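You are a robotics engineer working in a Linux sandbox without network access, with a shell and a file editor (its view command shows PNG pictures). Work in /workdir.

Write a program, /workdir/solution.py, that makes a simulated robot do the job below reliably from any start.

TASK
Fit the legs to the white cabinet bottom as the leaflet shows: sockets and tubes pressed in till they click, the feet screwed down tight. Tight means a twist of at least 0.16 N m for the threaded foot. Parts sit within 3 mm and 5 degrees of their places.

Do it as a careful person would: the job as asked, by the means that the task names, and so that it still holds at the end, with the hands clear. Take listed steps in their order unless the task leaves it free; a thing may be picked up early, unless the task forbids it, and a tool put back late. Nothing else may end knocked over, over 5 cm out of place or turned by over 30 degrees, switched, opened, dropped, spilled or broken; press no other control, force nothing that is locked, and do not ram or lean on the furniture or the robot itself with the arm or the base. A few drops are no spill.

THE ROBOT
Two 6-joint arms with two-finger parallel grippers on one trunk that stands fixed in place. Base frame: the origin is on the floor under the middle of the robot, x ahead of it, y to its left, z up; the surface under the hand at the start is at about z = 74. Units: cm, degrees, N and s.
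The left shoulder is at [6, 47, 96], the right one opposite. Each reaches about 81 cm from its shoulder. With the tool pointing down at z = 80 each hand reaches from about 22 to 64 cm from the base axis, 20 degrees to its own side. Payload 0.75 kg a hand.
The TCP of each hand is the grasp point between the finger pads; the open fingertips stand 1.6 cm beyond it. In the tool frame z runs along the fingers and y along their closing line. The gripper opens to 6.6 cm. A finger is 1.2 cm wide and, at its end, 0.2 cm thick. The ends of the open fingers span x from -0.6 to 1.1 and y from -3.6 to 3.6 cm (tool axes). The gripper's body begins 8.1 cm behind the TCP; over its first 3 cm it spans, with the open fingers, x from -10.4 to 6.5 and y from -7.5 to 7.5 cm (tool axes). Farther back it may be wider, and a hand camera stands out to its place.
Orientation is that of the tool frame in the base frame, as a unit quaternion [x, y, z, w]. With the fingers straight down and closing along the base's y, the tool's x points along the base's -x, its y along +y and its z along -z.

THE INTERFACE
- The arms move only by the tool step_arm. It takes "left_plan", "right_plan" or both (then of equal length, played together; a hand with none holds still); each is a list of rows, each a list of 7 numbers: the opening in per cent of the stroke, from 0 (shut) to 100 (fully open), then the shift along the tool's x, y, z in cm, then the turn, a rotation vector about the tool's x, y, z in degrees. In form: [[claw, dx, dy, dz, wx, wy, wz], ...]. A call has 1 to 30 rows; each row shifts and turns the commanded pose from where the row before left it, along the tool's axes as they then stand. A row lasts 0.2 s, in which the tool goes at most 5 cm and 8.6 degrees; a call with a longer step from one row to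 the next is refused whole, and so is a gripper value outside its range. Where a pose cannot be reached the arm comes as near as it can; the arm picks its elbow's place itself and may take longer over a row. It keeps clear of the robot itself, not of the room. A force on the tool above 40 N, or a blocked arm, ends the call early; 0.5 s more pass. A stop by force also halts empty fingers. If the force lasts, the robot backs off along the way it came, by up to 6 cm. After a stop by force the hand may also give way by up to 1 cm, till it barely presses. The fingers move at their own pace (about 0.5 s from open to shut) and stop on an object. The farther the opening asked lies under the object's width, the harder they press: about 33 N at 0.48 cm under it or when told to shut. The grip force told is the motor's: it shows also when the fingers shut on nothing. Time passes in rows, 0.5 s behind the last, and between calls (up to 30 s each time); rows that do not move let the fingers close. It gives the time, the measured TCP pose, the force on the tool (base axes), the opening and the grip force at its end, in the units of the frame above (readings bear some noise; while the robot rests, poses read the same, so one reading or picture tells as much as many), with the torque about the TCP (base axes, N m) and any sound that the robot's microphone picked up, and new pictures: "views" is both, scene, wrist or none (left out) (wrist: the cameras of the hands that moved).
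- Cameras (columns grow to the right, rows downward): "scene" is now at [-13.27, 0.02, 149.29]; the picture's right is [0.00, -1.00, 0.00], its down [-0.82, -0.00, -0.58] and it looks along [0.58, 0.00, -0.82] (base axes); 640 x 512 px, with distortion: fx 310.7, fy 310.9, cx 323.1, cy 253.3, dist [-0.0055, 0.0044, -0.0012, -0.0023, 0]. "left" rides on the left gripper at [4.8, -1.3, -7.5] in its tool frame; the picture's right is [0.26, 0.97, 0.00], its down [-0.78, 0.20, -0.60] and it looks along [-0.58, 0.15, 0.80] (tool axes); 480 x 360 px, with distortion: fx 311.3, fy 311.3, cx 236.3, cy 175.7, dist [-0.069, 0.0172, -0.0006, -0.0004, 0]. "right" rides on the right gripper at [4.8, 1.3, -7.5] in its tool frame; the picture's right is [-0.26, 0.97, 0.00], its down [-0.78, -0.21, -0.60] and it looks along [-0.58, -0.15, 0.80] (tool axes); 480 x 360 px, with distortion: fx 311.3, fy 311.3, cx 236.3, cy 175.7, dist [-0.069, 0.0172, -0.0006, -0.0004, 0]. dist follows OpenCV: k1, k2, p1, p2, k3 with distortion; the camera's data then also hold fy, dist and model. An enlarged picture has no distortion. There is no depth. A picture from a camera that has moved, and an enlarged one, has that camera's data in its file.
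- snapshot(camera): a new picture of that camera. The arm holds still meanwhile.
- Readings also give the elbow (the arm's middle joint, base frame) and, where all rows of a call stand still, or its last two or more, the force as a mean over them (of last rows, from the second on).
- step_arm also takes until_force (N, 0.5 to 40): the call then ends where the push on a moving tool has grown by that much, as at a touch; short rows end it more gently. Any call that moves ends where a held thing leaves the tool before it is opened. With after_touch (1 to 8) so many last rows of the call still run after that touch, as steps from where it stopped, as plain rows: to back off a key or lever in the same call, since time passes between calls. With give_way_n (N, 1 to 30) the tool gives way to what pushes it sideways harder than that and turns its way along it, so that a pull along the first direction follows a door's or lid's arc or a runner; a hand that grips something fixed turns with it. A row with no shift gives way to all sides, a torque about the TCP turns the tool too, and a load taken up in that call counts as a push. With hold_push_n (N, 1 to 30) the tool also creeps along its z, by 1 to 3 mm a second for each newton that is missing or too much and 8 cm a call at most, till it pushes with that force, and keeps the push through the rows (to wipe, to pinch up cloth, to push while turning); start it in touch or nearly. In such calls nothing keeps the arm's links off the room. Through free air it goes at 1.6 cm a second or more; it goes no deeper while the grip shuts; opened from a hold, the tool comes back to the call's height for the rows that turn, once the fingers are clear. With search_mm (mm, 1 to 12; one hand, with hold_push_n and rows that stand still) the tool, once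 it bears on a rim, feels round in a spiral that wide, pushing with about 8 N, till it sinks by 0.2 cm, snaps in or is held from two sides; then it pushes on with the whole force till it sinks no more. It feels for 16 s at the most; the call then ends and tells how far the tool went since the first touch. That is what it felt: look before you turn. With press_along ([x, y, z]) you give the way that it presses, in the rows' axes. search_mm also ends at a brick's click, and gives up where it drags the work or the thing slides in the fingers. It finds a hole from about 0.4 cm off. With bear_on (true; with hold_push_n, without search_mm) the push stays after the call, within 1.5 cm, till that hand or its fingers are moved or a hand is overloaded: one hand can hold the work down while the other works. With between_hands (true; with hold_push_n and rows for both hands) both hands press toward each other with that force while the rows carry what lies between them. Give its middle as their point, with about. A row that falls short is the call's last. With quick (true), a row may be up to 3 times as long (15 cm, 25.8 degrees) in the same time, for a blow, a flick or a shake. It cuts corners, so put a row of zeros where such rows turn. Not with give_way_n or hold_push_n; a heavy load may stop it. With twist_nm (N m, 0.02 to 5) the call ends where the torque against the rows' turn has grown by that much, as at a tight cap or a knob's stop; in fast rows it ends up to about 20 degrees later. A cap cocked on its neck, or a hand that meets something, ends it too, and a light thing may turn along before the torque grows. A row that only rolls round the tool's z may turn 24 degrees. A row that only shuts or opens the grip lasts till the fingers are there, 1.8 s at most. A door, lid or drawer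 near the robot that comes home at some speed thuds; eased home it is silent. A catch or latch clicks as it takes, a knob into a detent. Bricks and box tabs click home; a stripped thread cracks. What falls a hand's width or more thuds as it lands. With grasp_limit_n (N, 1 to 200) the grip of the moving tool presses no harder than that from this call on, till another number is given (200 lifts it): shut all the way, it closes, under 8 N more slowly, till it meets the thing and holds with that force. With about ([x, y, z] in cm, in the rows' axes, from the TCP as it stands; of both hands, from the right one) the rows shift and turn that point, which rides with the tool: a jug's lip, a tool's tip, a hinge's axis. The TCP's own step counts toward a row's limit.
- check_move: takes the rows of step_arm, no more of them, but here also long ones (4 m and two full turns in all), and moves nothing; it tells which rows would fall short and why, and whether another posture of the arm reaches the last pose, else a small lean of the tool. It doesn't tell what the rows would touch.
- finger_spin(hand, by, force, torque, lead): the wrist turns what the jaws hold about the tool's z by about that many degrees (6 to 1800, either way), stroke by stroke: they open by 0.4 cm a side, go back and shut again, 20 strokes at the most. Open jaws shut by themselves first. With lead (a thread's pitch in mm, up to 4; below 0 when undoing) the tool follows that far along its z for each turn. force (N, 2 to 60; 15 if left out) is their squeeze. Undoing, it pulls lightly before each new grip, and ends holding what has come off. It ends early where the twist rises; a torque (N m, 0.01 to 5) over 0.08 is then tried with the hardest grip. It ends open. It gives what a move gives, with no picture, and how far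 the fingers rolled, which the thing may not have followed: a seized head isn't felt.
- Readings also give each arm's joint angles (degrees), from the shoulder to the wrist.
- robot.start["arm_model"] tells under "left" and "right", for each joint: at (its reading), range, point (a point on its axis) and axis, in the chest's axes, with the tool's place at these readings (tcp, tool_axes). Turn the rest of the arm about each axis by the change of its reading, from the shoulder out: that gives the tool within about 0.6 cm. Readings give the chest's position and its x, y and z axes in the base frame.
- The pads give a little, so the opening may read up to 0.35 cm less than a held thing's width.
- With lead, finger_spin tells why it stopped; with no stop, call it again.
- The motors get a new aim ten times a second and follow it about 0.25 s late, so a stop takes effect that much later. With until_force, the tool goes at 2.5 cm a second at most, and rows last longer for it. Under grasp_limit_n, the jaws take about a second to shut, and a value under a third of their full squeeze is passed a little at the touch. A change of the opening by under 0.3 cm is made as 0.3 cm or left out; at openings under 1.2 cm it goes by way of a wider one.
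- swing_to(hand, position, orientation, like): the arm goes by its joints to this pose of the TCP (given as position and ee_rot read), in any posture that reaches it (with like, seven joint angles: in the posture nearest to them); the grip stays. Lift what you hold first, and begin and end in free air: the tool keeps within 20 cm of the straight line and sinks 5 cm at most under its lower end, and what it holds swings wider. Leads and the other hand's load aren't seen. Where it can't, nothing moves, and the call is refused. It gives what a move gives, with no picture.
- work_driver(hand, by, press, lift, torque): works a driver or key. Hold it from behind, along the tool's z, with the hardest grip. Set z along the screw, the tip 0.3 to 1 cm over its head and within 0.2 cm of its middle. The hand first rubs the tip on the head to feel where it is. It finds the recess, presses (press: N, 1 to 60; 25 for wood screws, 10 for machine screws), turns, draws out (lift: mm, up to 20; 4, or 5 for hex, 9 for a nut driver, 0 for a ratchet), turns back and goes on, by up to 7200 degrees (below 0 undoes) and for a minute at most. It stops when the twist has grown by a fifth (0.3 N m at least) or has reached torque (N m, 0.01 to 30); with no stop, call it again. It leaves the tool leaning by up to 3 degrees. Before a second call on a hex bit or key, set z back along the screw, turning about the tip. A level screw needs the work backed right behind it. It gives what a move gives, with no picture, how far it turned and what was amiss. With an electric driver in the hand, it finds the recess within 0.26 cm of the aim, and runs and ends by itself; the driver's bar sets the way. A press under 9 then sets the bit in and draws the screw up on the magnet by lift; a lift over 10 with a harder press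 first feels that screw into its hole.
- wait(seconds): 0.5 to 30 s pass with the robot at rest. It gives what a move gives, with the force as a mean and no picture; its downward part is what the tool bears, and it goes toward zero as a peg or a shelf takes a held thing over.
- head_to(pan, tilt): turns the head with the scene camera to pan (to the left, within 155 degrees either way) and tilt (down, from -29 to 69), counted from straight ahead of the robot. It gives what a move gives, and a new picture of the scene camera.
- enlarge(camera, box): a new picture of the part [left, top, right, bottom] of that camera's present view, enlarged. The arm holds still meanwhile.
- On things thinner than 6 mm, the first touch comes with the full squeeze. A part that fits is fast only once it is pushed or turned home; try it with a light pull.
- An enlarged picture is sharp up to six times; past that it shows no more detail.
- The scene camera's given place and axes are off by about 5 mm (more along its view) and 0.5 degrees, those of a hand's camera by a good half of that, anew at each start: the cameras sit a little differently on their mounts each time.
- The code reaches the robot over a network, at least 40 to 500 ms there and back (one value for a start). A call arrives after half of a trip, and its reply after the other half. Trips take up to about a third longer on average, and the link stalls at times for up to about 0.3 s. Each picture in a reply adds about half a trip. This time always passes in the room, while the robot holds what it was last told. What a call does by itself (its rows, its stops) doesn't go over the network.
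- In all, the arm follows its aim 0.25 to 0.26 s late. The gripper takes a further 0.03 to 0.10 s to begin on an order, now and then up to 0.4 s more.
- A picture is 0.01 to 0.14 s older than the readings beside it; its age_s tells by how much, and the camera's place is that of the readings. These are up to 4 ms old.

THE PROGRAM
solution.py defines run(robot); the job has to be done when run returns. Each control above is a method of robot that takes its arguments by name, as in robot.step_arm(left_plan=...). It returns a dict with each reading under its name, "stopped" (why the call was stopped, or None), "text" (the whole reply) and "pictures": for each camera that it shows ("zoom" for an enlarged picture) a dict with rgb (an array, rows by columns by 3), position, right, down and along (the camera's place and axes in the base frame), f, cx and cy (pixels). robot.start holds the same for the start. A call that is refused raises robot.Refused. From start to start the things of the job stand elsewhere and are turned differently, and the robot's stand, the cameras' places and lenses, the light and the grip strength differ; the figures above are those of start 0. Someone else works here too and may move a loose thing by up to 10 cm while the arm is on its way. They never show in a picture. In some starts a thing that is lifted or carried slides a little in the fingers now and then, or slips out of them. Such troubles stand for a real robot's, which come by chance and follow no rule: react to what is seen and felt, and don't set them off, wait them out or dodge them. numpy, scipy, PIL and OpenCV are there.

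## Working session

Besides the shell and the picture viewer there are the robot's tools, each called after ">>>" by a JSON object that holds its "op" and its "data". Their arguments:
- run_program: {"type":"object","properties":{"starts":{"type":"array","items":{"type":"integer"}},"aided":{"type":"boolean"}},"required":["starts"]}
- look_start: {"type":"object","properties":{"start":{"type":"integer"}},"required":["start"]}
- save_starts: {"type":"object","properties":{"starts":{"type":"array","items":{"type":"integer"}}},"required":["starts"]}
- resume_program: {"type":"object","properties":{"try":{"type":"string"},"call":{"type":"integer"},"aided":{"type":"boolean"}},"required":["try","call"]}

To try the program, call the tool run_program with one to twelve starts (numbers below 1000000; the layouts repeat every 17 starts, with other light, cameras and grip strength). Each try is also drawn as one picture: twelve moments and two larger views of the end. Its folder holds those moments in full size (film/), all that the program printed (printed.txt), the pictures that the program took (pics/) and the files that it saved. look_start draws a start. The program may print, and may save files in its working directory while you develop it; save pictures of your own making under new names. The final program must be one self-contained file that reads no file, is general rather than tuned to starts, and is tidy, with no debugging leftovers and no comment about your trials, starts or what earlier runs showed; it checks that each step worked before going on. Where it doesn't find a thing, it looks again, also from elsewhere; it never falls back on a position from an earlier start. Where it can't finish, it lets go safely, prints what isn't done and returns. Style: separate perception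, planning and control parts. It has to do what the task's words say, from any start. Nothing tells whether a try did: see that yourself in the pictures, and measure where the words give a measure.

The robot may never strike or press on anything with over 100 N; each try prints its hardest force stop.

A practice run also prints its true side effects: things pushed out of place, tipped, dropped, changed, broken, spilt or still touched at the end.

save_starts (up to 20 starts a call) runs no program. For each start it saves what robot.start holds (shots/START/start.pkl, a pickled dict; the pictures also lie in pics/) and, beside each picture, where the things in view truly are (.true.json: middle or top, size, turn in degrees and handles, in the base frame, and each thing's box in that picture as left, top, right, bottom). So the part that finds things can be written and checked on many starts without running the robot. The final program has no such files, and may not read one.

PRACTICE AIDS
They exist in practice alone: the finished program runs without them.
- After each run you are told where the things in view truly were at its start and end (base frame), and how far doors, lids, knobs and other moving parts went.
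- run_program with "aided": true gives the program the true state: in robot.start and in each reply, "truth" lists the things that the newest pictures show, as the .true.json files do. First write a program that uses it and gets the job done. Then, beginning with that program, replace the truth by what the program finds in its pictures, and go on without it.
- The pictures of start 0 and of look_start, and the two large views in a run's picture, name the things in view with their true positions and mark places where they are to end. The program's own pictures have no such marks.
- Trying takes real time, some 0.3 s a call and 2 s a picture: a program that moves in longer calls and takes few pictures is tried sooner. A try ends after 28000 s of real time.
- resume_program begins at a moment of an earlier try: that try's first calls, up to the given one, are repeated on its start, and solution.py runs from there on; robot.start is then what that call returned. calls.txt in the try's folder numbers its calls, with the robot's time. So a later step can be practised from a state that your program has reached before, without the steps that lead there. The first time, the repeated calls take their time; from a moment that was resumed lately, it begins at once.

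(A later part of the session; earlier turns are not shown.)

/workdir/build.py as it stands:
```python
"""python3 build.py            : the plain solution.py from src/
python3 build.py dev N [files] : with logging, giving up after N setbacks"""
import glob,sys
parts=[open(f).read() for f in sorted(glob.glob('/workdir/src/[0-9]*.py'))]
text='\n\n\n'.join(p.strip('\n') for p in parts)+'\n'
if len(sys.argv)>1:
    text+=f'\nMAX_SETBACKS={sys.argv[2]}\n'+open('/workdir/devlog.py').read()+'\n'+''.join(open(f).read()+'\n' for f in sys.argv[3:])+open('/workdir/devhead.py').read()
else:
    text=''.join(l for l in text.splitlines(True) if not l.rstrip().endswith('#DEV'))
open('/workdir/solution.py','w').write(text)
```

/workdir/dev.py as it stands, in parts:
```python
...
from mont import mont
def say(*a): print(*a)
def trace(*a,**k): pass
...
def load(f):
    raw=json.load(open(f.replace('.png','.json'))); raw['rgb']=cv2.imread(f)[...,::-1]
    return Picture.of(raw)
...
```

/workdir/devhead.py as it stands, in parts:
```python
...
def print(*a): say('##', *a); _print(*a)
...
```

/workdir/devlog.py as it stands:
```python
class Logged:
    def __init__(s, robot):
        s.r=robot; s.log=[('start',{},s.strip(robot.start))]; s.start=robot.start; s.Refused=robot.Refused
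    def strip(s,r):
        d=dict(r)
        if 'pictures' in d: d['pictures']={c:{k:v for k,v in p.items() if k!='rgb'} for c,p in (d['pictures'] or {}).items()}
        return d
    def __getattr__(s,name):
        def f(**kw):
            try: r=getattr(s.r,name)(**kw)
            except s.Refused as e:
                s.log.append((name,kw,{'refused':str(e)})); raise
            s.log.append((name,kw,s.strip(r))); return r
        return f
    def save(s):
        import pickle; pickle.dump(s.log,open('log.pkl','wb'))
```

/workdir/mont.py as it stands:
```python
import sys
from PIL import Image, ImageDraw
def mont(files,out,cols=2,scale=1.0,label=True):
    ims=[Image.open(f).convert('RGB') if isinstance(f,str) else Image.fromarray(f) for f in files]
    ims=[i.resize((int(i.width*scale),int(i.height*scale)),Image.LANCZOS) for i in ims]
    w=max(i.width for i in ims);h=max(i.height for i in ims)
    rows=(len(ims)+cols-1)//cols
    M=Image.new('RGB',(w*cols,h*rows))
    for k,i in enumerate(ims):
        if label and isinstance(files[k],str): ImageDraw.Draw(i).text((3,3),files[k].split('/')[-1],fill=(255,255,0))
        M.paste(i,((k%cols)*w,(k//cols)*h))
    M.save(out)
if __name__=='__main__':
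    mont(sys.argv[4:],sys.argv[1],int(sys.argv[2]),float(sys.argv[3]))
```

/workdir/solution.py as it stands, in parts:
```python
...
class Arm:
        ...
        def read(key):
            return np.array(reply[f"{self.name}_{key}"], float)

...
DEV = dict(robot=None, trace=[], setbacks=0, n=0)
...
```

```bash
cd /workdir && sed -i 's/^def say(\*a): print(\*a)/DEV={}\ndef say(*a): print(*a)/' dev.py && python3 - <<'EOF'
import pickle,glob
for d in sorted(glob.glob('/workdir/runs/02[3-8]_start*')):
    try: s=pickle.load(open(d+'/log.pkl','rb'))[0][2]; print(d[-12:],s['left_position'],s['right_position'])
    except Exception as e: print(d,e)
EOF
OMP_NUM_THREADS=1 python3 t2.py 2>&1 | tail -20
```

```text
/023_start23 [39.06, 62.17, 103.84] [43.18, -37.81, 105.74]
/023_start27 [34.21, 9.22, 98.36] [37.32, -18.75, 99.56]
/023_start31 [28.34, 6.19, 106.7] [33.9, -24.54, 106.05]
/023_start32 [35.38, 2.11, 99.56] [43.09, -37.76, 102.77]
/024_start21 [29.0, 0.74, 104.12] [35.72, -31.46, 99.96]
/024_start22 [34.46, 8.29, 103.92] [37.36, -26.03, 104.96]
/024_start24 [39.99, 59.05, 93.82] [34.59, -31.93, 108.12]
/024_start25 [28.47, 5.55, 107.08] [42.45, -31.28, 100.65]
/024_start26 [28.96, 1.39, 104.69] [42.16, -33.35, 104.43]
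/024_start28 [28.12, 6.87, 105.16] [38.14, -26.36, 97.88]
/024_start29 [28.71, 4.07, 103.87] [42.22, -31.59, 98.9]
/024_start30 [33.05, 12.75, 101.48] [33.09, -12.71, 103.95]
/025_start17 [34.18, 9.21, 103.33] [31.57, -16.1, 103.32]
/025_start19 [31.33, 16.48, 106.17] [32.73, -13.52, 105.54]
/025_start23 [39.06, 62.17, 103.84] [43.18, -37.81, 105.74]
/025_start24 [39.99, 59.05, 93.82] [34.59, -31.93, 108.12]
/025_start29 [28.71, 4.07, 103.87] [42.22, -31.59, 98.9]
/025_start30 [33.05, 12.75, 101.48] [33.09, -12.71, 103.95]
/025_start32 [35.38, 2.11, 99.56] [43.09, -37.76, 102.77]
/025_start33 [34.53, 7.93, 101.8] [41.65, -23.26, 99.19]
/workdir/runs/026_start23 [Errno 2] No such file or directory: '/workdir/runs/026_start23/log.pkl'
/workdir/runs/027_start23 [Errno 2] No such file or directory: '/workdir/runs/027_start23/log.pkl'
/028_start24 [39.99, 59.05, 93.82] [34.59, -31.93, 108.12]
/028_start27 [34.21, 9.22, 98.36] [37.32, -18.75, 99.56]
/028_start29 [28.71, 4.07, 103.87] [42.22, -31.59, 98.9]
/028_start57 [38.9, 62.11, 97.75] [35.95, -36.46, 103.1]
0 14 OK l0 <[-10.   0.   0.] home [-10.   0.   0.]>  l0 l7Upr0 l3 r25Lpl12Upl0 r0 l0 l2 r8v33Upl1v43[310,0] r2v31[310,0] r4v41[310,0] S <[9. 0. 0.] home [-1.  0.  0.]> r0v33[310,0] 
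1 18 OK l0 <[-9.  0.  8.] home [-9.  0.  8.]>  l0 l7Upr0 l8 R1.2l17nUS <[0. 3. 0.] home [-9.  3.  8.]> l0 r21nUpr0 r22Lpl11Ul0 l25Lpr14Upr0 r7v63[310,0] r2v31[310,0] r2v31[305,0] S <[ 8. -3. -8.] home [-1.  0.  0.]> r0v32[310,0] 
3 16 OK l0 <[-6.  0.  0.] home [-6.  0.  0.]>  l6 l1 l8Upr0 r0 l0 R1.7l24nUl0 R1.2r28nLpr13Upl0 r3v32[310,0] r10v54Upl0v33[310,0] r11v18[310,0] S <[5. 0. 0.] home [-1.  0.  0.]> r0v33[310,0] 
4 10 OK l0 <[-9.  0.  0.] home [-9.  0.  0.]>  l0 r2 l8 r18nUpl0 R1.0r26nLpr12Upr0 l11 R1.8l19nUpr0 r3v53[305,0] r2v31[310,0] r9v61[310,0] S <[8. 0. 0.] home [-1.  0.  0.]> r2v42[310,0] 
2 40 OK l0 <[-10.    4.5   0. ] home [-10.    4.5   0. ]>  l1 l0 l1 l0 r0 l24Lpl12 r28nLl12Upl0 r8v64[115,8] r14v52Upl0v33[305,0] r20v18Upl5v31[310,0] S <[ 9.  -4.5  0. ] home [-1.  0.  0.]> r41v94Lpl17v79Upl4v51[310,0] 
5 17 OK l1 <[-10.   0.   0.] home [-10.   0.   0.]>  l2 l9Upr1 l9Upr0 S <[0. 3. 0.] home [-10.   3.   0.]> r2 l2 l16Upr0 R1.2r20nUpl0 r2v53[95,16] r9v53Upl1v43[115,8] r11v41Upl1v43[305,0] S <[ 9. -3.  0.] home [-1.  0.  0.]> r0v33[310,0] 
6 16 OK l2 <[-6. -3.  8.] home [-6. -3.  8.]>  l16Upr6 l14Upr1 l18Upr0 r4 l9Ur2 r24nLpr12 R1.2l26nLr12 r11v7[55,25] r3v41[185,8] r2v31[300,0] S <[ 5.  3. -8.] home [-1.  0.  0.]> r0v33[305,0] 
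7 13 OK r1 <[-9.  -1.5  8. ] home [-9.  -1.5  8. ]>  l1 l1 l7Upr0 S <[ 0.  -1.5  0. ] home [-9. -3.  8.]> R1.0!r19nUpr0 S <[0.  7.5 0. ] home [-9.   4.5  8. ]> l9 R1.0r19Upl0 R1.5r23nUpr0 r5v51[305,0] r7v63[310,0] r12v78Upr0v32[310,0] S <[ 8.  -4.5 -8. ] home [-1.  0.  0.]> r1v43[310,0] 
8 16 OK l0 <[-10.   0.   0.] home [-10.   0.   0.]>  l7 l0 l1 l22Lpr12Upr0 r4 r20nUpr0 R1.5l21Upl0 r1v32[310,0] r9v31Upl0v33[300,0] r11v19[305,0] S <[9. 0. 0.] home [-1.  0.  0.]> r0v32[310,0] 
9 17 OK l0 <[-10.    4.5   0. ] home [-10.    4.5   0. ]>  l0 l7Upr0 l6 l0 r0 r23nLpl11Ul0 R1.5l34Lpr13 r2v53[310,0] r2v43[310,0] r5v51[310,0] S <[ 9.  -4.5  0. ] home [-1.  0.  0.]> r2v43[310,0] 
11 19 OK l0 <[-10.   0.   0.] home [-10.   0.   0.]>  r3 l1 l2 l4 l0 R2.0r27Lpl14Upl0 R1.5r29nLpr14Upl0 r2v32[310,0] r11v18[300,0] r19v94Upl1v43[310,0] S <[9. 0. 0.] home [-1.  0.  0.]> r3v54[310,0] 
10 33 OK l0 <[-8.  -1.5 -8. ] home [-8.  -1.5 -8. ]>  l8 l0 l1 r23Lpr14 R1.2l27nLpr13Upl0 l30nLpr12Ur0 r42nLpl12Upl0 r9v63[80,25] r11v40Upl1v43[310,0] r3nv32[310,0] S <[7.  1.5 8. ] home [-1.  0.  0.]> r7v63[310,0] 
12 17 OK l1 <[-9.  0.  0.] home [-9.  0.  0.]>  l3 l7Upr0 l11Upr0 SSl26nLpr12 l1 R2.0r15Upr0 r18Upr0 r5v51[100,16] r11v18[305,0] r13v93Lpr6v51[310,0] S <[8. 0. 0.] home [-1.  0.  0.]> r0v32[310,0] 
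13 11 OK l0 <[-8.  -1.5  8. ] home [-8.  -1.5  8. ]>  l1 l0 l1 l0 r0 r7Upl0 l16Ul0 r2v53[115,8] r9v31Upl0v33[300,0] r9v31Upl0v33[305,0] S <[ 7.   1.5 -8. ] home [-1.  0.  0.]> r1v42[310,0] 
14 16 OK l0 <[0. 0. 0.] home [0. 0. 0.]>  l3 l8Upr0 l8 S <[-9.  0.  0.] home [-9.  0.  0.]> Sl16nUl0 S <[0. 3. 0.] home [-9.  3.  0.]> r0 r20nUpr0 R1.5l27nLpl12Ul1 r6v64[305,0] r1v43[310,0] r11v19[310,0] S <[ 8. -3.  0.] home [-1.  0.  0.]> r0v33[310,0] 
15 24 OK l1 <[-10.   0.   0.] home [-10.   0.   0.]>  l5 l8Upr0 r26Upr0 S <[1.  4.5 8. ] home [-9.   4.5  8. ]> R2.0l31Lpr12 r0 r24Lpr12Upr0 R1.0l30Lpr12Upr0 r6v64[130,8] r2v32[310,0] r3v54[305,0] S <[ 8.  -4.5 -8. ] home [-1.  0.  0.]> r0v33[310,0] 
16 20 OK l0 <[-13.   0.   0.] home [-13.   0.   0.]>  l4 l5 l9Upl0 S <[0.  1.5 0. ] home [-13.    1.5   0. ]> r1 l0 R1.7l17Ul0 R1.2r33nLr15Upl0 r3v42[135,16] r10v40Upl0v33[310,0] r10v40Upl0v33[310,0] S <[12.  -1.5  0. ] home [-1.  0.  0.]> r12v19[310,0] 
```

```bash
cd /workdir && cat > exp/skip.py <<'EOF'
_run0 = run
def run(robot):
    DEV['skip'] = round(robot.start['left_position'][0], 2) in (35.38, 34.21)
    _run0(robot)
EOF
python3 build.py dev 12 exp/skip.py && python3 -c "import ast;ast.parse(open('solution.py').read())" && rm -rf runs/028_start*/pics_tmp && df -h /workdir | tail -1 && du -sh runs
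```

```text
/dev/vda        252G  2.1G   80G   3% /
559M	runs
```

>>> {"op": "run_program", "data": {"starts": [57,27,32,53], "aided": true}}

```text
start 57: the program ran to its end; ended at 1998 s after 1061 calls; force stops 2, the hardest at 40 N; side effects: none; picture: runs/029_start57/film.png
truly, at the start (base frame, cm): drilled cabinet bottom middle [54.4, -9.8, 74.9], turned -4.0 degrees; leg socket middle [58.6, 41.9, 76.3], turned 1.0 degrees; leg socket middle [60.6, 12.3, 75.8], turned 4.0 degrees; leg socket middle [44.4, 38.8, 75.8], turned 1.0 degrees; leg socket middle [67.7, 11.4, 75.8], turned 137.0 degrees; leg tube middle [46.2, 13.3, 75.9], turned -70.0 degrees; leg tube middle [59.8, -48.9, 75.8], turned -9.0 degrees; leg tube middle [64.5, 21.5, 78.9], turned -90.0 degrees; leg tube middle [64.5, -40.5, 78.9], turned -90.0 degrees; threaded foot middle [55.5, -30.9, 76.6], turned -90.0 degrees; threaded foot middle [55.5, -41.1, 76.6], turned -90.0 degrees; threaded foot middle [43.0, -48.6, 75.5], turned 65.0 degrees; threaded foot middle [47.0, -41.1, 76.6], turned -90.0 degrees; foot board middle [56.0, -36.0, 75.3], turned -90.0 degrees
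truly, at the end (base frame, cm): drilled cabinet bottom middle [43.1, -1.6, 74.9], turned -116.0 degrees; leg socket middle [32.1, -6.4, 76.6], turned -115.0 degrees; leg socket middle [46.2, -13.1, 76.6], turned -116.0 degrees; leg socket middle [54.0, 3.1, 76.6], turned 64.0 degrees; leg socket middle [39.9, 9.9, 76.6], turned 64.0 degrees; leg tube middle [39.9, 9.9, 80.3], turned -119.0 degrees; leg tube middle [54.0, 3.1, 80.3], turned 1.0 degrees; leg tube middle [32.1, -6.4, 80.3], turned 107.0 degrees; leg tube middle [46.2, -13.1, 80.3], turned 170.0 degrees; threaded foot middle [43.2, -8.6, 77.6], turned 81.0 degrees; threaded foot middle [32.1, -6.4, 84.3], turned 100.0 degrees; threaded foot middle [41.8, -3.5, 77.3], turned 141.0 degrees; threaded foot middle [46.2, -13.1, 84.3], turned 64.0 degrees; foot board middle [56.0, -36.1, 75.3], turned -90.0 degrees
socket 1 is fast
socket 2 is fast
socket 3 is fast
socket 4 is fast
tube 1 is fast
tube 2 is fast
tube 3 is fast
tube 4 is fast
the panel is not where it was seen
the foot is not in its place
foot 1 is fast
foot 2 is fast
the right arm was stopped: stopped in row 7 (right hand): the force on the tool passed its limit at 40 N (the readings are from after the stop); the commanded pose is now the measured one
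the right arm was stopped: stopped in row 19 (right hand): the force on the tool passed its limit at 40 N (the readings are from after the stop); the commanded pose is now the measured one
the foot slipped out of the right hand
the panel is not where it was seen
the panel is not where it was seen
the panel is not where it was seen
the panel is not where it was seen
the panel is not where it was seen
the foot did not go in
foot 3 is fast
the foot did not go in
foot 4 is fast
not done: the cabinet bottom is not back in its place
real 6762 sim 1952.2

start 27: the program ran to its end; ended at 1898 s after 1010 calls; force stops 0; side effects: none; picture: runs/029_start27/film.png
truly, at the start (base frame, cm): drilled cabinet bottom middle [51.3, 5.6, 74.9], turned 15.0 degrees; leg socket middle [59.2, 49.4, 75.8], turned -173.0 degrees; leg socket middle [49.7, 31.1, 77.4], turned -88.0 degrees; leg socket middle [37.8, 44.2, 77.4], turned 53.0 degrees; leg socket middle [41.2, 30.8, 77.4], turned -88.0 degrees; leg tube middle [50.8, 48.6, 75.8], turned -82.0 degrees; leg tube middle [61.8, -15.0, 75.9], turned 82.0 degrees; leg tube middle [61.9, 24.5, 75.8], turned -76.0 degrees; leg tube middle [44.3, -13.0, 75.8], turned 10.0 degrees; threaded foot middle [44.1, -39.9, 75.5], turned -179.0 degrees; threaded foot middle [50.4, -40.1, 75.8], turned 102.0 degrees; threaded foot middle [36.7, -38.3, 75.8], turned 180.0 degrees; threaded foot middle [42.9, -32.1, 76.6], turned -93.0 degrees; foot board middle [52.1, -27.5, 75.3], turned -93.0 degrees; socket board middle [50.0, 36.3, 75.3], turned -88.0 degrees
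truly, at the end (base frame, cm): drilled cabinet bottom middle [49.7, 5.0, 74.9], turned 13.0 degrees; leg socket middle [56.7, 14.6, 76.6], turned -167.0 degrees; leg socket middle [42.7, -4.7, 76.6], turned -167.0 degrees; leg socket middle [60.2, -0.6, 76.6], turned -167.0 degrees; leg socket middle [39.2, 10.5, 76.6], turned -167.0 degrees; leg tube middle [42.7, -4.7, 80.3], turned 43.0 degrees; leg tube middle [39.2, 10.5, 80.3], turned 18.0 degrees; leg tube middle [56.7, 14.6, 80.3], turned -98.0 degrees; leg tube middle [60.2, -0.6, 80.3], turned -101.0 degrees; threaded foot middle [56.7, 14.6, 84.3], turned -13.0 degrees; threaded foot middle [39.2, 10.5, 84.3], turned -111.0 degrees; threaded foot middle [60.2, -0.6, 84.3], turned 33.0 degrees; threaded foot middle [42.7, -4.7, 84.3], turned -44.0 degrees; socket board middle [50.0, 36.2, 75.3], turned -88.0 degrees
socket 1 is fast
socket 2 is fast
socket 3 is fast
socket 4 is fast
tube 1 is fast
tube 2 is fast
tube 3 is fast
tube 4 is fast
foot 1 is fast
foot 2 is fast
foot 3 is fast
foot 4 is fast
foot 4 is fast
all four legs are fitted
real 6373 sim 1897.9

start 32: the program ran to its end; ended at 1953 s after 1055 calls; force stops 1, the hardest at 40 N; side effects: none; picture: runs/029_start32/film.png
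truly, at the start (base frame, cm): drilled cabinet bottom middle [51.0, -10.0, 74.9], turned -90.0 degrees; leg socket middle [49.0, 35.0, 75.8], turned -157.0 degrees; leg socket middle [50.5, 15.9, 77.4], turned -90.0 degrees; leg socket middle [36.7, 33.8, 75.8], turned 29.0 degrees; leg socket middle [43.9, 6.0, 76.3], turned 1.0 degrees; leg tube middle [60.9, 33.9, 75.8], turned -6.0 degrees; leg tube middle [64.0, -28.7, 75.8], turned 81.0 degrees; leg tube middle [57.5, 8.0, 75.8], turned -68.0 degrees; leg tube middle [59.5, -45.5, 78.9], turned -90.0 degrees; threaded foot middle [56.6, -54.2, 75.5], turned 2.0 degrees; threaded foot middle [50.5, -46.1, 76.6], turned -90.0 degrees; threaded foot middle [51.4, -29.0, 75.8], turned -143.0 degrees; threaded foot middle [35.7, -48.4, 75.8], turned -106.0 degrees; foot board middle [51.0, -41.0, 75.3], turned -90.0 degrees; socket board middle [51.0, 21.0, 75.3], turned -90.0 degrees
truly, at the end (base frame, cm): drilled cabinet bottom middle [49.1, -9.2, 74.9], turned -85.0 degrees; leg socket middle [56.2, 0.4, 76.6], turned 95.0 degrees; leg socket middle [40.6, -0.9, 76.6], turned -85.0 degrees; leg socket middle [57.7, -17.5, 76.6], turned -86.0 degrees; leg socket middle [42.1, -18.8, 76.6], turned -85.0 degrees; leg tube middle [42.1, -18.8, 80.3], turned 176.0 degrees; leg tube middle [57.7, -17.5, 80.3], turned -56.0 degrees; leg tube middle [56.2, 0.4, 80.3], turned 43.0 degrees; leg tube middle [40.6, -0.9, 80.3], turned -31.0 degrees; threaded foot middle [42.1, -18.8, 84.3], turned 55.0 degrees; threaded foot middle [40.6, -0.9, 84.3], turned -21.0 degrees; threaded foot middle [56.2, 0.4, 84.3], turned -161.0 degrees; threaded foot middle [57.7, -17.5, 84.3], turned -124.0 degrees; foot board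 middle [51.0, -41.0, 75.3], turned -90.0 degrees
the socket did not click
socket 1 is fast
socket 2 is fast
socket 3 is fast
socket 4 is fast
tube 1 is fast
tube 2 is fast
tube 3 is fast
tube 4 is fast
foot 1 is fast
foot 2 is fast
foot 3 is fast
foot 4 is fast
foot 4 is fast
all four legs are fitted
real 6680 sim 1952.6

start 53: the program ran to its end; ended at 1914 s after 851 calls; force stops 0; side effects: none; picture: runs/029_start53/film.png
truly, at the start (base frame, cm): drilled cabinet bottom middle [51.0, 10.0, 74.9], turned -90.0 degrees; leg socket middle [56.6, 55.8, 75.8], turned 65.0 degrees; leg socket middle [50.5, 35.9, 77.4], turned -90.0 degrees; leg socket middle [42.0, 46.1, 77.4], turned -90.0 degrees; leg socket middle [44.6, 54.2, 76.0], turned 6.0 degrees; leg tube middle [59.5, 45.5, 78.9], turned -90.0 degrees; leg tube middle [48.6, -8.1, 75.8], turned 0.0 degrees; leg tube middle [63.3, 28.2, 75.8], turned -14.0 degrees; leg tube middle [59.5, -25.5, 78.9], turned -90.0 degrees; threaded foot middle [51.9, -33.6, 75.5], turned 89.0 degrees; threaded foot middle [58.6, -34.3, 75.5], turned 173.0 degrees; threaded foot middle [60.0, -9.0, 75.8], turned -122.0 degrees; threaded foot middle [42.0, -26.1, 76.6], turned -90.0 degrees; foot board middle [51.0, -21.0, 75.3], turned -90.0 degrees; socket board middle [51.0, 41.0, 75.3], turned -90.0 degrees
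truly, at the end (base frame, cm): drilled cabinet bottom middle [49.5, 10.2, 74.9], turned -90.0 degrees; leg socket middle [57.3, 19.2, 76.6], turned -89.0 degrees; leg socket middle [57.3, 1.2, 76.6], turned -90.0 degrees; leg socket middle [41.7, 19.1, 76.6], turned 90.0 degrees; leg socket middle [41.7, 1.1, 76.6], turned -90.0 degrees; leg tube middle [57.3, 1.2, 80.3], turned -155.0 degrees; leg tube middle [41.7, 19.1, 80.3], turned -60.0 degrees; leg tube middle [57.3, 19.2, 80.3], turned -95.0 degrees; leg tube middle [41.7, 1.1, 80.3], turned -30.0 degrees; threaded foot middle [41.7, 1.1, 84.3], turned -119.0 degrees; threaded foot middle [41.7, 19.1, 84.3], turned 101.0 degrees; threaded foot middle [57.3, 1.2, 84.3], turned -121.0 degrees; threaded foot middle [57.3, 19.2, 84.3], turned -103.0 degrees; socket board middle [51.0, 41.0, 75.3], turned -90.0 degrees
socket 1 is fast
socket 2 is fast
socket 3 is fast
socket 4 is fast
tube 1 is fast
tube 2 is fast
tube 3 is fast
tube 4 is fast
foot 1 is fast
foot 2 is fast
foot 3 is fast
foot 4 is fast
all four legs are fitted
real 6430 sim 1912.3
```

```bash
cd /workdir; d=runs/029_start57; grep -n "" $d/dev.txt | sed -n '/tube 4 is fast/,$p' | cut -c1-210 | grep -v "down \[" | head -230
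```

```text
314: 519    892 ## tube 4 is fast
315: 527    903    slab 1.81 moved [-0.07  0.01 -0.05 -0.04  0.08  0.05]
316: 527    903 foot at [ 47.05 -41.38  76.7 ] tilt 0 to (-9.0, -7.8) by right cost 10.9
317: 530    915    part 0.69 at [ 47.07 -41.39  76.64] tilt 1 off [ 0.02 -0.   -0.06]
318: 530    915    pick cost 11.7 lean 29 roll [0. 0. 0.] opening 6.6
319: 532    920    at grasp [ 0.   -0.08  0.06  0.1  -0.11 -0.21] F [3.3 0.1 3.3]
320: 535    923    held 0.69 gap 4.82 moved [ 0.01  0.02  0.01 -0.12  0.05 -0.18]
321: 539    931    held 0.63 gap 4.82 moved [ 0.01  0.01 -0.   -0.28  0.99 -0.4 ]
322: 539    931    panel 0.76 moved [-0.01 -0.04  0.01 -0.04  0.01  0.03]
323: 539    931    place (-9.0, -7.8) cost 3.4
324: 542    934    held 0.62 gap 4.82 moved [ 0.    0.   -0.01 -0.18  0.05 -0.25]
325: 542    934    panel 0.81 moved [ 0.03 -0.01  0.   -0.    0.    0.11]
328: 544    936    near [-0.08 -0.09  1.64]
329: 545    937    probe [0.12 0.02 1.18] F [-6.2 -4.3  3.7]
330: 545    937    in [0.12 0.02 1.18] F [-6.2 -4.3  3.7]
331: 546    938    panel 0.78 moved [ 0.12  0.05  0.02 -0.   -0.   -0.26]
332: 553    951    panel hidden
333: 553    951    height 0.72 miss [ 0.03 -0.03  1.16] tilt 0.4 upright True
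334: 556    959    turn 0-11 miss [-0.04  0.02 -0.07  0.19  0.15 -0.01] torque [ 0.33 -0.02  0.13] F [-14.7 -15.9   0. ] gap 4.86
335: 556    959    stroke 55 total 55
336: 560    964    panel hidden
337: 560    964    height 0.74 miss [ 0.07 -0.03  1.11] tilt 0.3 upright True
338: 563    971    turn 0-11 miss [-0.14 -0.02 -0.77 -0.28  0.53 -0.16] torque [ 0.32 -0.12  0.13] F [-15.9 -17.1  -5.1] gap 4.86
339: 563    971    stroke 55 total 110
340: 567    977    panel hidden
341: 567    977    height 0.76 miss [0.09 0.01 1.03] tilt 0.3 upright True
342: 570    984    turn 0-11 miss [-0.15 -0.02 -0.58 -0.01  0.48  0.03] torque [ 0.35 -0.05  0.14] F [-11.3 -13.   -3.6] gap 4.9
343: 570    984    stroke 55 total 165
344: 574    989    panel hidden
345: 574    989    height 0.73 miss [ 0.04 -0.02  0.98] tilt 0.5 upright True
346: 577    996    turn 0-11 miss [-0.08  0.03 -0.07 -0.04  0.1   0.14] torque [ 0.37 -0.01  0.1 ] F [-14.9 -16.   -0.1] gap 4.9
347: 577    996    stroke 55 total 220
348: 581   1002    panel hidden
349: 581   1002    height 0.75 miss [ 0.03 -0.01  0.92] tilt 0.3 upright True
350: 584   1009    turn 0-11 miss [-0.15 -0.1  -0.69 -0.11  0.69 -0.02] torque [ 0.31 -0.05  0.12] F [-12.2 -12.8  -4.2] gap 4.9
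351: 584   1009    stroke 55 total 275
352: 588   1015    panel hidden
353: 588   1015    height 0.76 miss [0.07 0.04 0.83] tilt 0.2 upright True
354: 591   1022    turn 0-11 miss [ 0.03 -0.03  0.09  0.1  -0.01  0.01] torque [ 0.26 -0.05  0.13] F [-11.3 -13.4   1.3] gap 4.86
355: 591   1022    stroke 55 total 330
356: 595   1027    panel hidden
357: 595   1027    height 0.74 miss [0.09 0.06 0.77] tilt 0.1 upright True
358: 598   1034    turn 0-11 miss [ 0.19 -0.13  0.17 -0.09 -0.04  0.23] torque [ 0.14 -0.11  0.09] F [-14.6 -17.3   1.3] gap 4.9
359: 598   1034    stroke 55 total 385
360: 602   1039    panel hidden
361: 602   1039    height 0.75 miss [0.03 0.15 0.7 ] tilt 0.1 upright True
362: 605   1046    turn 0-11 miss [ 0.2  -0.09  0.24  0.01 -0.23  0.17] torque [ 0.14 -0.1   0.13] F [-15.  -16.8   1.5] gap 4.86
363: 605   1046    stroke 55 total 440
364: 609   1051    panel hidden
365: 609   1051    height 0.74 miss [0.02 0.13 0.64] tilt 0.1 upright True
366: 612   1058    turn 0-11 miss [-0.13 -0.11 -1.03 -0.19  1.15 -0.35] torque [ 0.55 -0.02  0.15] F [-17.2 -18.3  -3.9] gap 4.72
367: 612   1058    stroke 55 total 495
368: 616   1064    panel hidden
369: 616   1064    height 0.72 miss [0.13 0.11 0.56] tilt 0.2 upright True
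370: 619   1071    turn 0-11 miss [ 0.14 -0.13  0.13  0.05 -0.01  0.33] torque [ 0.22 -0.16  0.12] F [-14.3 -15.1  -0.8] gap 4.86
371: 619   1071    stroke 55 total 550
372: 623   1076    panel hidden
373: 623   1076    height 0.73 miss [0.12 0.1  0.51] tilt 0.2 upright True
374: 626   1083    turn 0-11 miss [ 0.08 -0.08  0.11 -0.06 -0.09  0.03] torque [ 0.35 -0.07  0.14] F [-15.2 -16.4   0.8] gap 4.9
375: 626   1083    stroke 55 total 605
376: 630   1088    panel hidden
377: 630   1088    height 0.71 miss [0.14 0.08 0.46] tilt 0.1 upright True
378: 633   1095    turn 0-11 miss [ 0.09 -0.11  0.17 -0.01  0.06  0.18] torque [ 0.18 -0.11  0.13] F [-14.6 -15.6   0.6] gap 4.86
379: 633   1095    stroke 55 total 660
380: 637   1101    panel hidden
381: 637   1101    height 0.73 miss [0.15 0.1  0.39] tilt 0.1 upright True
382: 640   1107    turn 0-11 miss [ 0.18 -0.08  0.15 -0.1  -0.03  0.08] torque [ 0.16 -0.1   0.12] F [-14.2 -15.4   1.5] gap 4.9
383: 640   1107    stroke 55 total 715
384: 644   1113    panel 0.78 moved [-0.1  -0.11 -0.08 -0.02  0.01 -0.02]
385: 644   1113    height 0.76 miss [0.05 0.05 0.45] tilt 0.3 upright True
386: 647   1119    turn 0-11 miss [ 0.09 -0.04  0.06  0.12 -0.09  0.13] torque [ 0.23 -0.13  0.13] F [-13.2 -15.2   0.8] gap 4.9
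387: 647   1119    stroke 55 total 770
388: 651   1125    panel hidden
389: 651   1125    height 0.76 miss [0.04 0.04 0.38] tilt 0.2 upright True
390: 654   1132    turn 0-11 miss [-0.01 -0.03 -0.09 -0.03  0.09 -0.1 ] torque [ 0.29 -0.02  0.11] F [-16.4 -16.9  -0.2] gap 4.9
391: 654   1132    stroke 55 total 825
392: 658   1137    panel hidden
393: 658   1137    height 0.76 miss [0.06 0.02 0.31] tilt 0.3 upright True
394: 661   1144    turn 0-11 miss [-0.06 -0.    0.08 -0.06 -0.02  0.21] torque [ 0.26 -0.02  0.11] F [-15.6 -16.    0.4] gap 4.9
395: 661   1144    stroke 55 total 880
396: 665   1150    panel 0.73 moved [-0.05  0.01 -0.01  0.    0.   -0.01]
397: 665   1150    height 0.75 miss [0.03 0.02 0.26] tilt 0.3 upright True
398: 668   1157    turn 0-11 miss [ 0.03 -0.03  0.03  0.15 -0.01  0.17] torque [ 0.23 -0.06  0.13] F [-14.9 -14.9  -0.8] gap 4.86
399: 668   1157    stroke 55 total 935
400: 672   1162    panel 0.74 moved [-0.03  0.02 -0.    0.    0.   -0.01]
401: 672   1162    height 0.76 miss [0.04 0.03 0.21] tilt 0.3 upright True
402: 675   1168    turn 0-2 miss [-0.06 -0.12 -0.57 -0.67  0.63  0.26] torque [-0.08  0.26  0.06] F [19.4 14.6 -3.6] gap 4.9
403: 676   1170    turn 2-11 miss [-0.07 -0.05 -0.57 -0.12  0.66 -0.14] torque [ 0.36 -0.07  0.13] F [-15.  -16.4  -2.9] gap 4.9
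404: 676   1170    stroke 55 total 990
405: 680   1175    panel hidden
406: 680   1175    height 0.75 miss [0.01 0.08 0.15] tilt 0.4 upright True
407: 683   1182    turn 0-8 miss [ 0.02 -0.06  0.06  0.09 -0.17  0.12] torque [ 0.26 -0.02  0.1 ] F [-13.8 -13.9  -0.1] gap 4.86
408: 684   1183    turn 8-11 miss [ 0.03 -0.03  0.07  0.1   0.06  0.02] torque [0.06 0.03 0.11] F [-5.4 -7.   0.2] gap 4.86
409: 684   1183    stroke 55 total 1045
410: 688   1189    panel 0.72 moved [-0.04  0.   -0.01  0.    0.   -0.  ]
411: 688   1189    height 0.75 miss [0.04 0.03 0.09] tilt 0.3 upright True
412: 691   1193    tighten gone 0.91 torque [0.35 0.07 0.03] F [-2.1  2.5 11.3] moved [-0.03 -0.05  0.01]
413: 692   1194    tighten gone 0.91 torque [ 0.17 -0.03  0.05] F [-1.   3.5 12.3] moved [ 0.   -0.04 -0.02]
414: 693   1195    stroke 0 total 1085
415: 697   1199    panel hidden
416: 697   1199    height 0.74 miss [0.03 0.08 0.08] tilt 0.3 upright True
417: 700   1206    turn 0-8 miss [ 0.12 -0.17 -0.46 -0.52  0.45  0.58] torque [ 0.24 -0.09  0.28] F [-14.4 -15.7  -2. ] gap 4.9
418: 700   1206    stroke 40 total 1125
419: 704   1211    panel 0.79 moved [ 0.1  -0.12 -0.02  0.01  0.02 -0.02]
420: 704   1211    height 0.75 miss [0.06 0.06 0.09] tilt 0.2 upright True
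421: 707   1215    tighten gone 0.70 torque [0.68 0.15 0.3 ] F [-3.2 -0.9 10.2] moved [-0.03 -0.02  0.01]
422: 708   1216    tighten gone 0.53 torque [0.39 0.05 0.3 ] F [ 0.6  3.1 10.7] moved [ 0.01 -0.07 -0.02]
423: 709   1218    tighten gone 1.09 torque [ 0.4  -0.18  0.28] F [-4.9 -0.2  9.7] moved [ 0.01 -0.07  0.01]
424: 710   1219    tighten gone 0.76 torque [ 0.31 -0.11  0.32] F [ 1.7  6.2 11.8] moved [ 0.   -0.04 -0.03]
425: 711   1220    stroke 0 total 1165
426: 715   1224    panel 0.74 moved [-0.   -0.18 -0.05  0.01  0.02 -0.01]
427: 715   1224    height 0.76 miss [0.06 0.06 0.09] tilt 0.2 upright True
428: 718   1230    turn 0-8 miss [ 0.05 -0.41 -0.66 -0.86  0.22  0.52] torque [ 0.31 -0.14  0.34] F [-13.1 -14.8  -0.3] gap 4.68
429: 718   1230    stroke 40 total 1205
430: 722   1235    panel 0.40 moved [-0.47 -0.88 -0.05  0.03  0.06  0.6 ]
431: 722   1235 ## the panel is not where it was seen
432: 728   1243    slab 1.52 moved [-0.25 -0.41  0.11  0.04 -0.06 -3.47]
433: 731   1256    panel hidden
434: 731   1256    height 0.14 miss [0.02 0.01 1.62] tilt 0.6 upright True
435: 732   1256    part 0.72 at [55.73 -6.08 84.27] tilt 0 off [-1.15  0.06 -1.53]
436: 733   1259 ## the foot is not in its place
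437: 738   1265    slab 1.82 moved [-1.11  0.03  0.    0.    0.    0.  ]
438: 741   1280    panel 0.79 moved [-0.02 -0.01  0.03 -0.01  0.03 -0.22]
439: 741   1280    height 0.72 miss [ 0.02 -0.02 -0.03] tilt 0.6 upright True
440: 746   1287    slab 1.83 moved [ 0.05 -0.03 -0.03  0.01 -0.03  0.22]
441: 749   1300    panel hidden
442: 749   1300    height 0.72 miss [ 0.05 -0.01  0.  ] tilt 0.3 upright True
443: 752   1307    turn 0-8 miss [-0.05 -0.07 -0.03 -0.39  0.07  0.7 ] torque [-0.12  0.26  0.15] F [16.1 12.7 -1.9] gap 4.9
444: 753   1308    ! None stopped in row 3 (right hand): the torque grew by the amount asked; the commanded pose is now the measured one
445: 753   1308    turn 8-12 miss [-0.   -0.18  0.01 -0.43  0.07 13.21] torque [-0.09 -0.03 -0.29] F [-6.  -4.6 -0.1] gap 4.93
446: 753   1308    stroke 45 total 45
447: 757   1314    panel hidden
448: 757   1314    height 0.70 miss [ 0.02  0.1  -0.04] tilt 0.1 upright True
449: 760   1318    tighten gone 0.34 torque [0.24 1.03 0.67] F [18.8 16.4 13.3] moved [-0.09 -0.09  0.02]
450: 764   1324 ## foot 1 is fast
451: 769   1330    slab 1.82 moved [-0.16 -0.09  0.    0.    0.   -0.64]
452: 769   1330 foot at [ 55.54 -41.41  76.7 ] tilt 0 to (-9.0, 7.8) by right cost 1.8
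453: 771   1340    part 0.66 at [ 55.57 -41.4   76.74] tilt 0 off [0.04 0.01 0.04]
454: 771   1340    pick cost 1.6 lean 0 roll [0. 0. 0.] opening 6.6
455: 773   1344    at grasp [-0.14 -0.01 -0.06  0.04  0.14 -0.35] F [-0.5 -0.3  4.4]
456: 776   1348    held 0.60 gap 4.82 moved [-0.13  0.04 -0.03  1.   -4.89  0.1 ]
457: 779   1352    held 0.62 gap 4.82 moved [ 0.04  0.02 -0.05 -0.17  0.73 -0.03]
458: 779   1352    panel 0.76 moved [ 0.   -0.01  0.02 -0.12  0.01  0.27]
459: 779   1352    place (-9.0, 7.8) cost 0.1
460: 782   1355    held 0.62 gap 4.82 moved [-0.05 -0.02  0.05 -0.12 -0.77 -0.03]
461: 782   1355    panel 0.84 moved [ 0.01  0.01  0.    0.01 -0.02 -0.15]
464: 784   1357    near [-0.07 -0.06  1.6 ]
465: 785   1358    probe [0.05 0.02 1.3 ] F [-6.  -4.1  4.1]
466: 785   1358    in [0.05 0.02 1.3 ] F [-6.  -4.1  4.1]
467: 786   1359    panel 0.84 moved [ 0.   -0.03  0.    0.01 -0.01 -0.03]
468: 794   1374    panel 0.81 moved [-0.04 -0.02  0.02  0.02  0.01 -0.06]
469: 794   1374    height 0.68 miss [0.   0.02 1.19] tilt 0.5 upright True
470: 798   1390    turn 0-60 miss [-0.03 -0.05 -0.26 -0.03  0.18  0.32] torque [ 0.06 -0.21  0.06] F [ 2.9  1.8 -8.1] gap 4.86
471: 798   1390    stroke 300 total 300
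472: 803   1403    panel 0.80 moved [ 0.01 -0.02  0.01 -0.   -0.02  0.03]
473: 803   1403    height 0.73 miss [0.01 0.01 0.84] tilt 0.5 upright True
474: 807   1418    turn 0-60 miss [-0.07 -0.   -0.2   0.08 -0.08  0.17] torque [0.04 0.09 0.05] F [12.5  7.5 -5.3] gap 4.86
475: 807   1418    stroke 300 total 600
476: 812   1430    panel 0.80 moved [-0.05 -0.02  0.   -0.02  0.01 -0.17]
477: 812   1430    height 0.74 miss [0.   0.03 0.52] tilt 0.7 upright True
478: 816   1445    turn 0-56 miss [-0.02 -0.01 -0.31  0.18  0.12  0.02] torque [ 0.18 -0.27  0.1 ] F [ 3.6  2.1 -7.7] gap 4.9
479: 817   1447    turn 56-60 miss [-0.04  0.03 -0.2  -0.1   0.13  0.48] torque [ 0.16 -0.19  0.07] F [ 5.3  2.9 -7.9] gap 4.9
480: 817   1447    stroke 300 total 900
481: 822   1458    panel 0.80 moved [ 0.01  0.   -0.01  0.01 -0.02  0.02]
482: 822   1458    height 0.72 miss [0.   0.02 0.18] tilt 0.7 upright True
483: 825   1466    turn 0-8 miss [-0.06  0.06 -0.25 -0.44  0.15  0.26] torque [ 0.14 -0.15  0.08] F [-13.9  -8.5  -2.6] gap 4.86
484: 826   1469    turn 8-16 miss [-0.02  0.07 -0.26  0.13  0.36  0.16] torque [-0.16  0.18  0.09] F [-5.1 -1.7 -0.7] gap 4.86
485: 827   1471    turn 16-24 miss [-0.06  0.05 -0.1  -0.08  0.15  0.23] torque [-0.1   0.26  0.04] F [-4.  -0.6 -5.2] gap 4.86
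486: 828   1473    turn 24-32 miss [ 0.    0.09 -0.05 -0.07 -0.09  0.55] torque [-0.04  0.18  0.13] F [ 5.2  3.6 -5.1] gap 4.86
487: 829   1475    ! None stopped in row 5 (right hand): the torque grew by the amount asked; the commanded pose is now the measured one
488: 829   1475    turn 32-40 miss [ 0.02  0.03 -0.26 -0.21  0.06 20.12] torque [ 0.    0.25 -0.3 ] F [8.2 3.5 1.8] gap 4.86
489: 829   1475    stroke 180 total 1080
490: 833   1483    panel 0.80 moved [-0.08 -0.01  0.01  0.04 -0.   -0.17]
491: 833   1483    height 0.70 miss [-0.    0.02 -0.  ] tilt 0.7 upright True
492: 836   1488    tighten gone 0.42 torque [-0.32  0.16  0.31] F [11.8  7.5 17.1] moved [ 0.02 -0.03 -0.02]
493: 837   1489    tighten gone 1.23 torque [-0.55  0.22  0.3 ] F [ 8.8  6.7 15.6] moved [-0.01 -0.02  0.  ]
494: 838   1490    tighten gone 0.40 torque [-0.72  0.34  0.59] F [12.1  8.4 16.6] moved [-0.    0.01 -0.01]
495: 842   1495 ## foot 2 is fast
496: 847   1502    slab 1.81 moved [-0.    0.05 -0.04  0.05  0.03 -0.03]
497: 847   1502 foot at [55.73 -6.08 84.27] tilt 0 to (9.0, -7.8) by right cost 2.9
498: 849   1515    part 0.48 at [55.53 -6.41 84.26] tilt 18 off [-0.2  -0.33 -0.  ]
499: 849   1515    pick cost 1.8 lean 27 roll [0. 0. 0.] opening 6.6
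500: 851   1522    at grasp [ 0.04 -0.04 -0.05 -0.16  0.07 -0.1 ] F [-10.1  -9.6   2. ]
501: 854   1525    held 0.69 gap 4.9 moved [-0.09  0.12 -0.06 -6.09 13.11  5.18]
502: 854   1525    panel 0.77 moved [-0.53 -0.04  0.64  0.61  0.08  0.36]
503: 856   1530    ! None stopped in row 7 (right hand): the force on the tool passed its limit at 40 N (the readings are from after the stop); the commanded pose is now the measured one
504: 856   1530 ## the right arm was stopped: stopped in row 7 (right hand): the force on the tool passed its limit at 40 N (the readings are from after the stop); the commanded pose is now the measured one
505: 862   1539    held 0.70 gap 4.86 moved [ 0.03  0.01 -0.17 -0.74  5.35  0.55]
506: 864   1547    ! None stopped in row 19 (right hand): the force on the tool passed its limit at 40 N (the readings are from after the stop); the commanded pose is now the measured one
507: 864   1547 ## the right arm was stopped: stopped in row 19 (right hand): the force on the tool passed its limit at 40 N (the readings are from after the stop); the commanded pose is now the measured one
508: 869   1559 ## the foot slipped out of the right hand
509: 877   1568    slab 1.67 moved [-2.58 11.99 -0.57 -0.49 -0.43 66.58]
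510: 877   1568    slab 1.54 moved [0.72 0.15 0.   0.   0.   1.85]
511: 881   1588    panel 0.41 moved [ 0.11  0.19 -0.03 -0.11 -0.01 -0.92]
512: 881   1588 ## the panel is not where it was seen
513: 886   1596    slab 1.69 moved [-0.   -0.    0.    0.    0.   -0.01]
514: 889   1611    panel 0.44 moved [ 0.08  0.18 -0.06 -0.3  -0.15 -0.86]
515: 889   1611 ## the panel is not where it was seen
516: 894   1618    slab 1.69 moved [0.   0.   0.   0.   0.   0.01]
517: 897   1634    panel 0.47 moved [-0.   -0.05  0.03 -0.03 -0.06  0.09]
518: 897   1634 ## the panel is not where it was seen
519: 902   1641    slab 1.70 moved [-0.   -0.    0.    0.    0.   -0.01]
520: 905   1657    panel 0.45 moved [-0.   -0.04  0.06 -0.04  0.3  -0.01]
521: 905   1657 ## the panel is not where it was seen
522: 910   1664    slab 1.69 moved [0.   0.   0.   0.   0.   0.01]
523: 913   1680    panel 0.48 moved [ 0.   -0.03  0.02  0.02 -0.03  0.04]
524: 913   1680 ## the panel is not where it was seen
525: 918   1688    slab 1.69 moved [-0.   -0.    0.    0.    0.   -0.01]
526: 918   1688 foot at [ 55.55 -31.26  76.7 ] tilt 0 to (9.0, 7.8) by right cost 1.8
527: 921   1703    part 0.65 at [ 55.59 -31.26  76.74] tilt 0 off [0.05 0.01 0.04]
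528: 921   1703    pick cost 1.7 lean 0 roll [0. 0. 0.] opening 6.6
529: 923   1707    at grasp [-0.   -0.05  0.07 -0.3  -0.17 -0.12] F [3.1 1.4 3.2]
530: 926   1710    held 0.72 gap 4.82 moved [ 0.    0.03  0.06 -0.43  0.1   0.01]
531: 928   1713    held 0.62 gap 4.82 moved [ 0.08  0.01 -0.09 -0.31  1.39  0.1 ]
532: 928   1713    panel 0.48 moved [ 0.02 -0.04 -0.03  0.08  0.21  0.14]
533: 932   1718    slab 1.68 moved [0.   0.   0.   0.   0.   0.01]
534: 934   1724    held 0.62 gap 4.82 moved [-0.07  0.01  0.12  2.13 -5.82  0.14]
535: 934   1724    panel 0.45 moved [-0.5  -0.06  0.25  0.06 -0.26 -1.1 ]
536: 938   1729    slab 1.68 moved [ 0.  0.  0.  0.  0. -0.]
537: 940   1735    held 0.65 gap 4.82 moved [-0.03 -0.02  0.03  0.78 -0.4   0.16]
538: 940   1735    panel 0.61 moved [ 0.3  -0.02  0.06 -0.16  0.32  0.82]
539: 940   1735    place (9.0, 7.8) cost 0.1
540: 943   1738    held 0.63 gap 4.82 moved [ 0.   -0.   -0.    0.16 -1.91  0.01]
541: 943   1738    panel 0.80 moved [-0.32 -0.04 -0.02 -0.   -0.14 -0.84]
545: 947   1744 ## the foot did not go in
546: 951   1749    held 0.65 gap 4.82 moved [-0.02 -0.01  0.02  0.18  1.61  0.08]
547: 953   1751    put [-0.05 -0.08  0.07 -0.13  0.28  0.28] F [-3.7 -4.8  9.1]
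548: 962   1763    slab 1.63 moved [ 0.02  0.05 -0.02  0.17 -0.18  0.01]
549: 966   1783    panel 0.74 moved [-0.02 -0.04 -0.01 -0.09  0.05 -0.02]
550: 966   1783    height 0.71 miss [0.01 0.04 0.09] tilt 1.0 upright True
```

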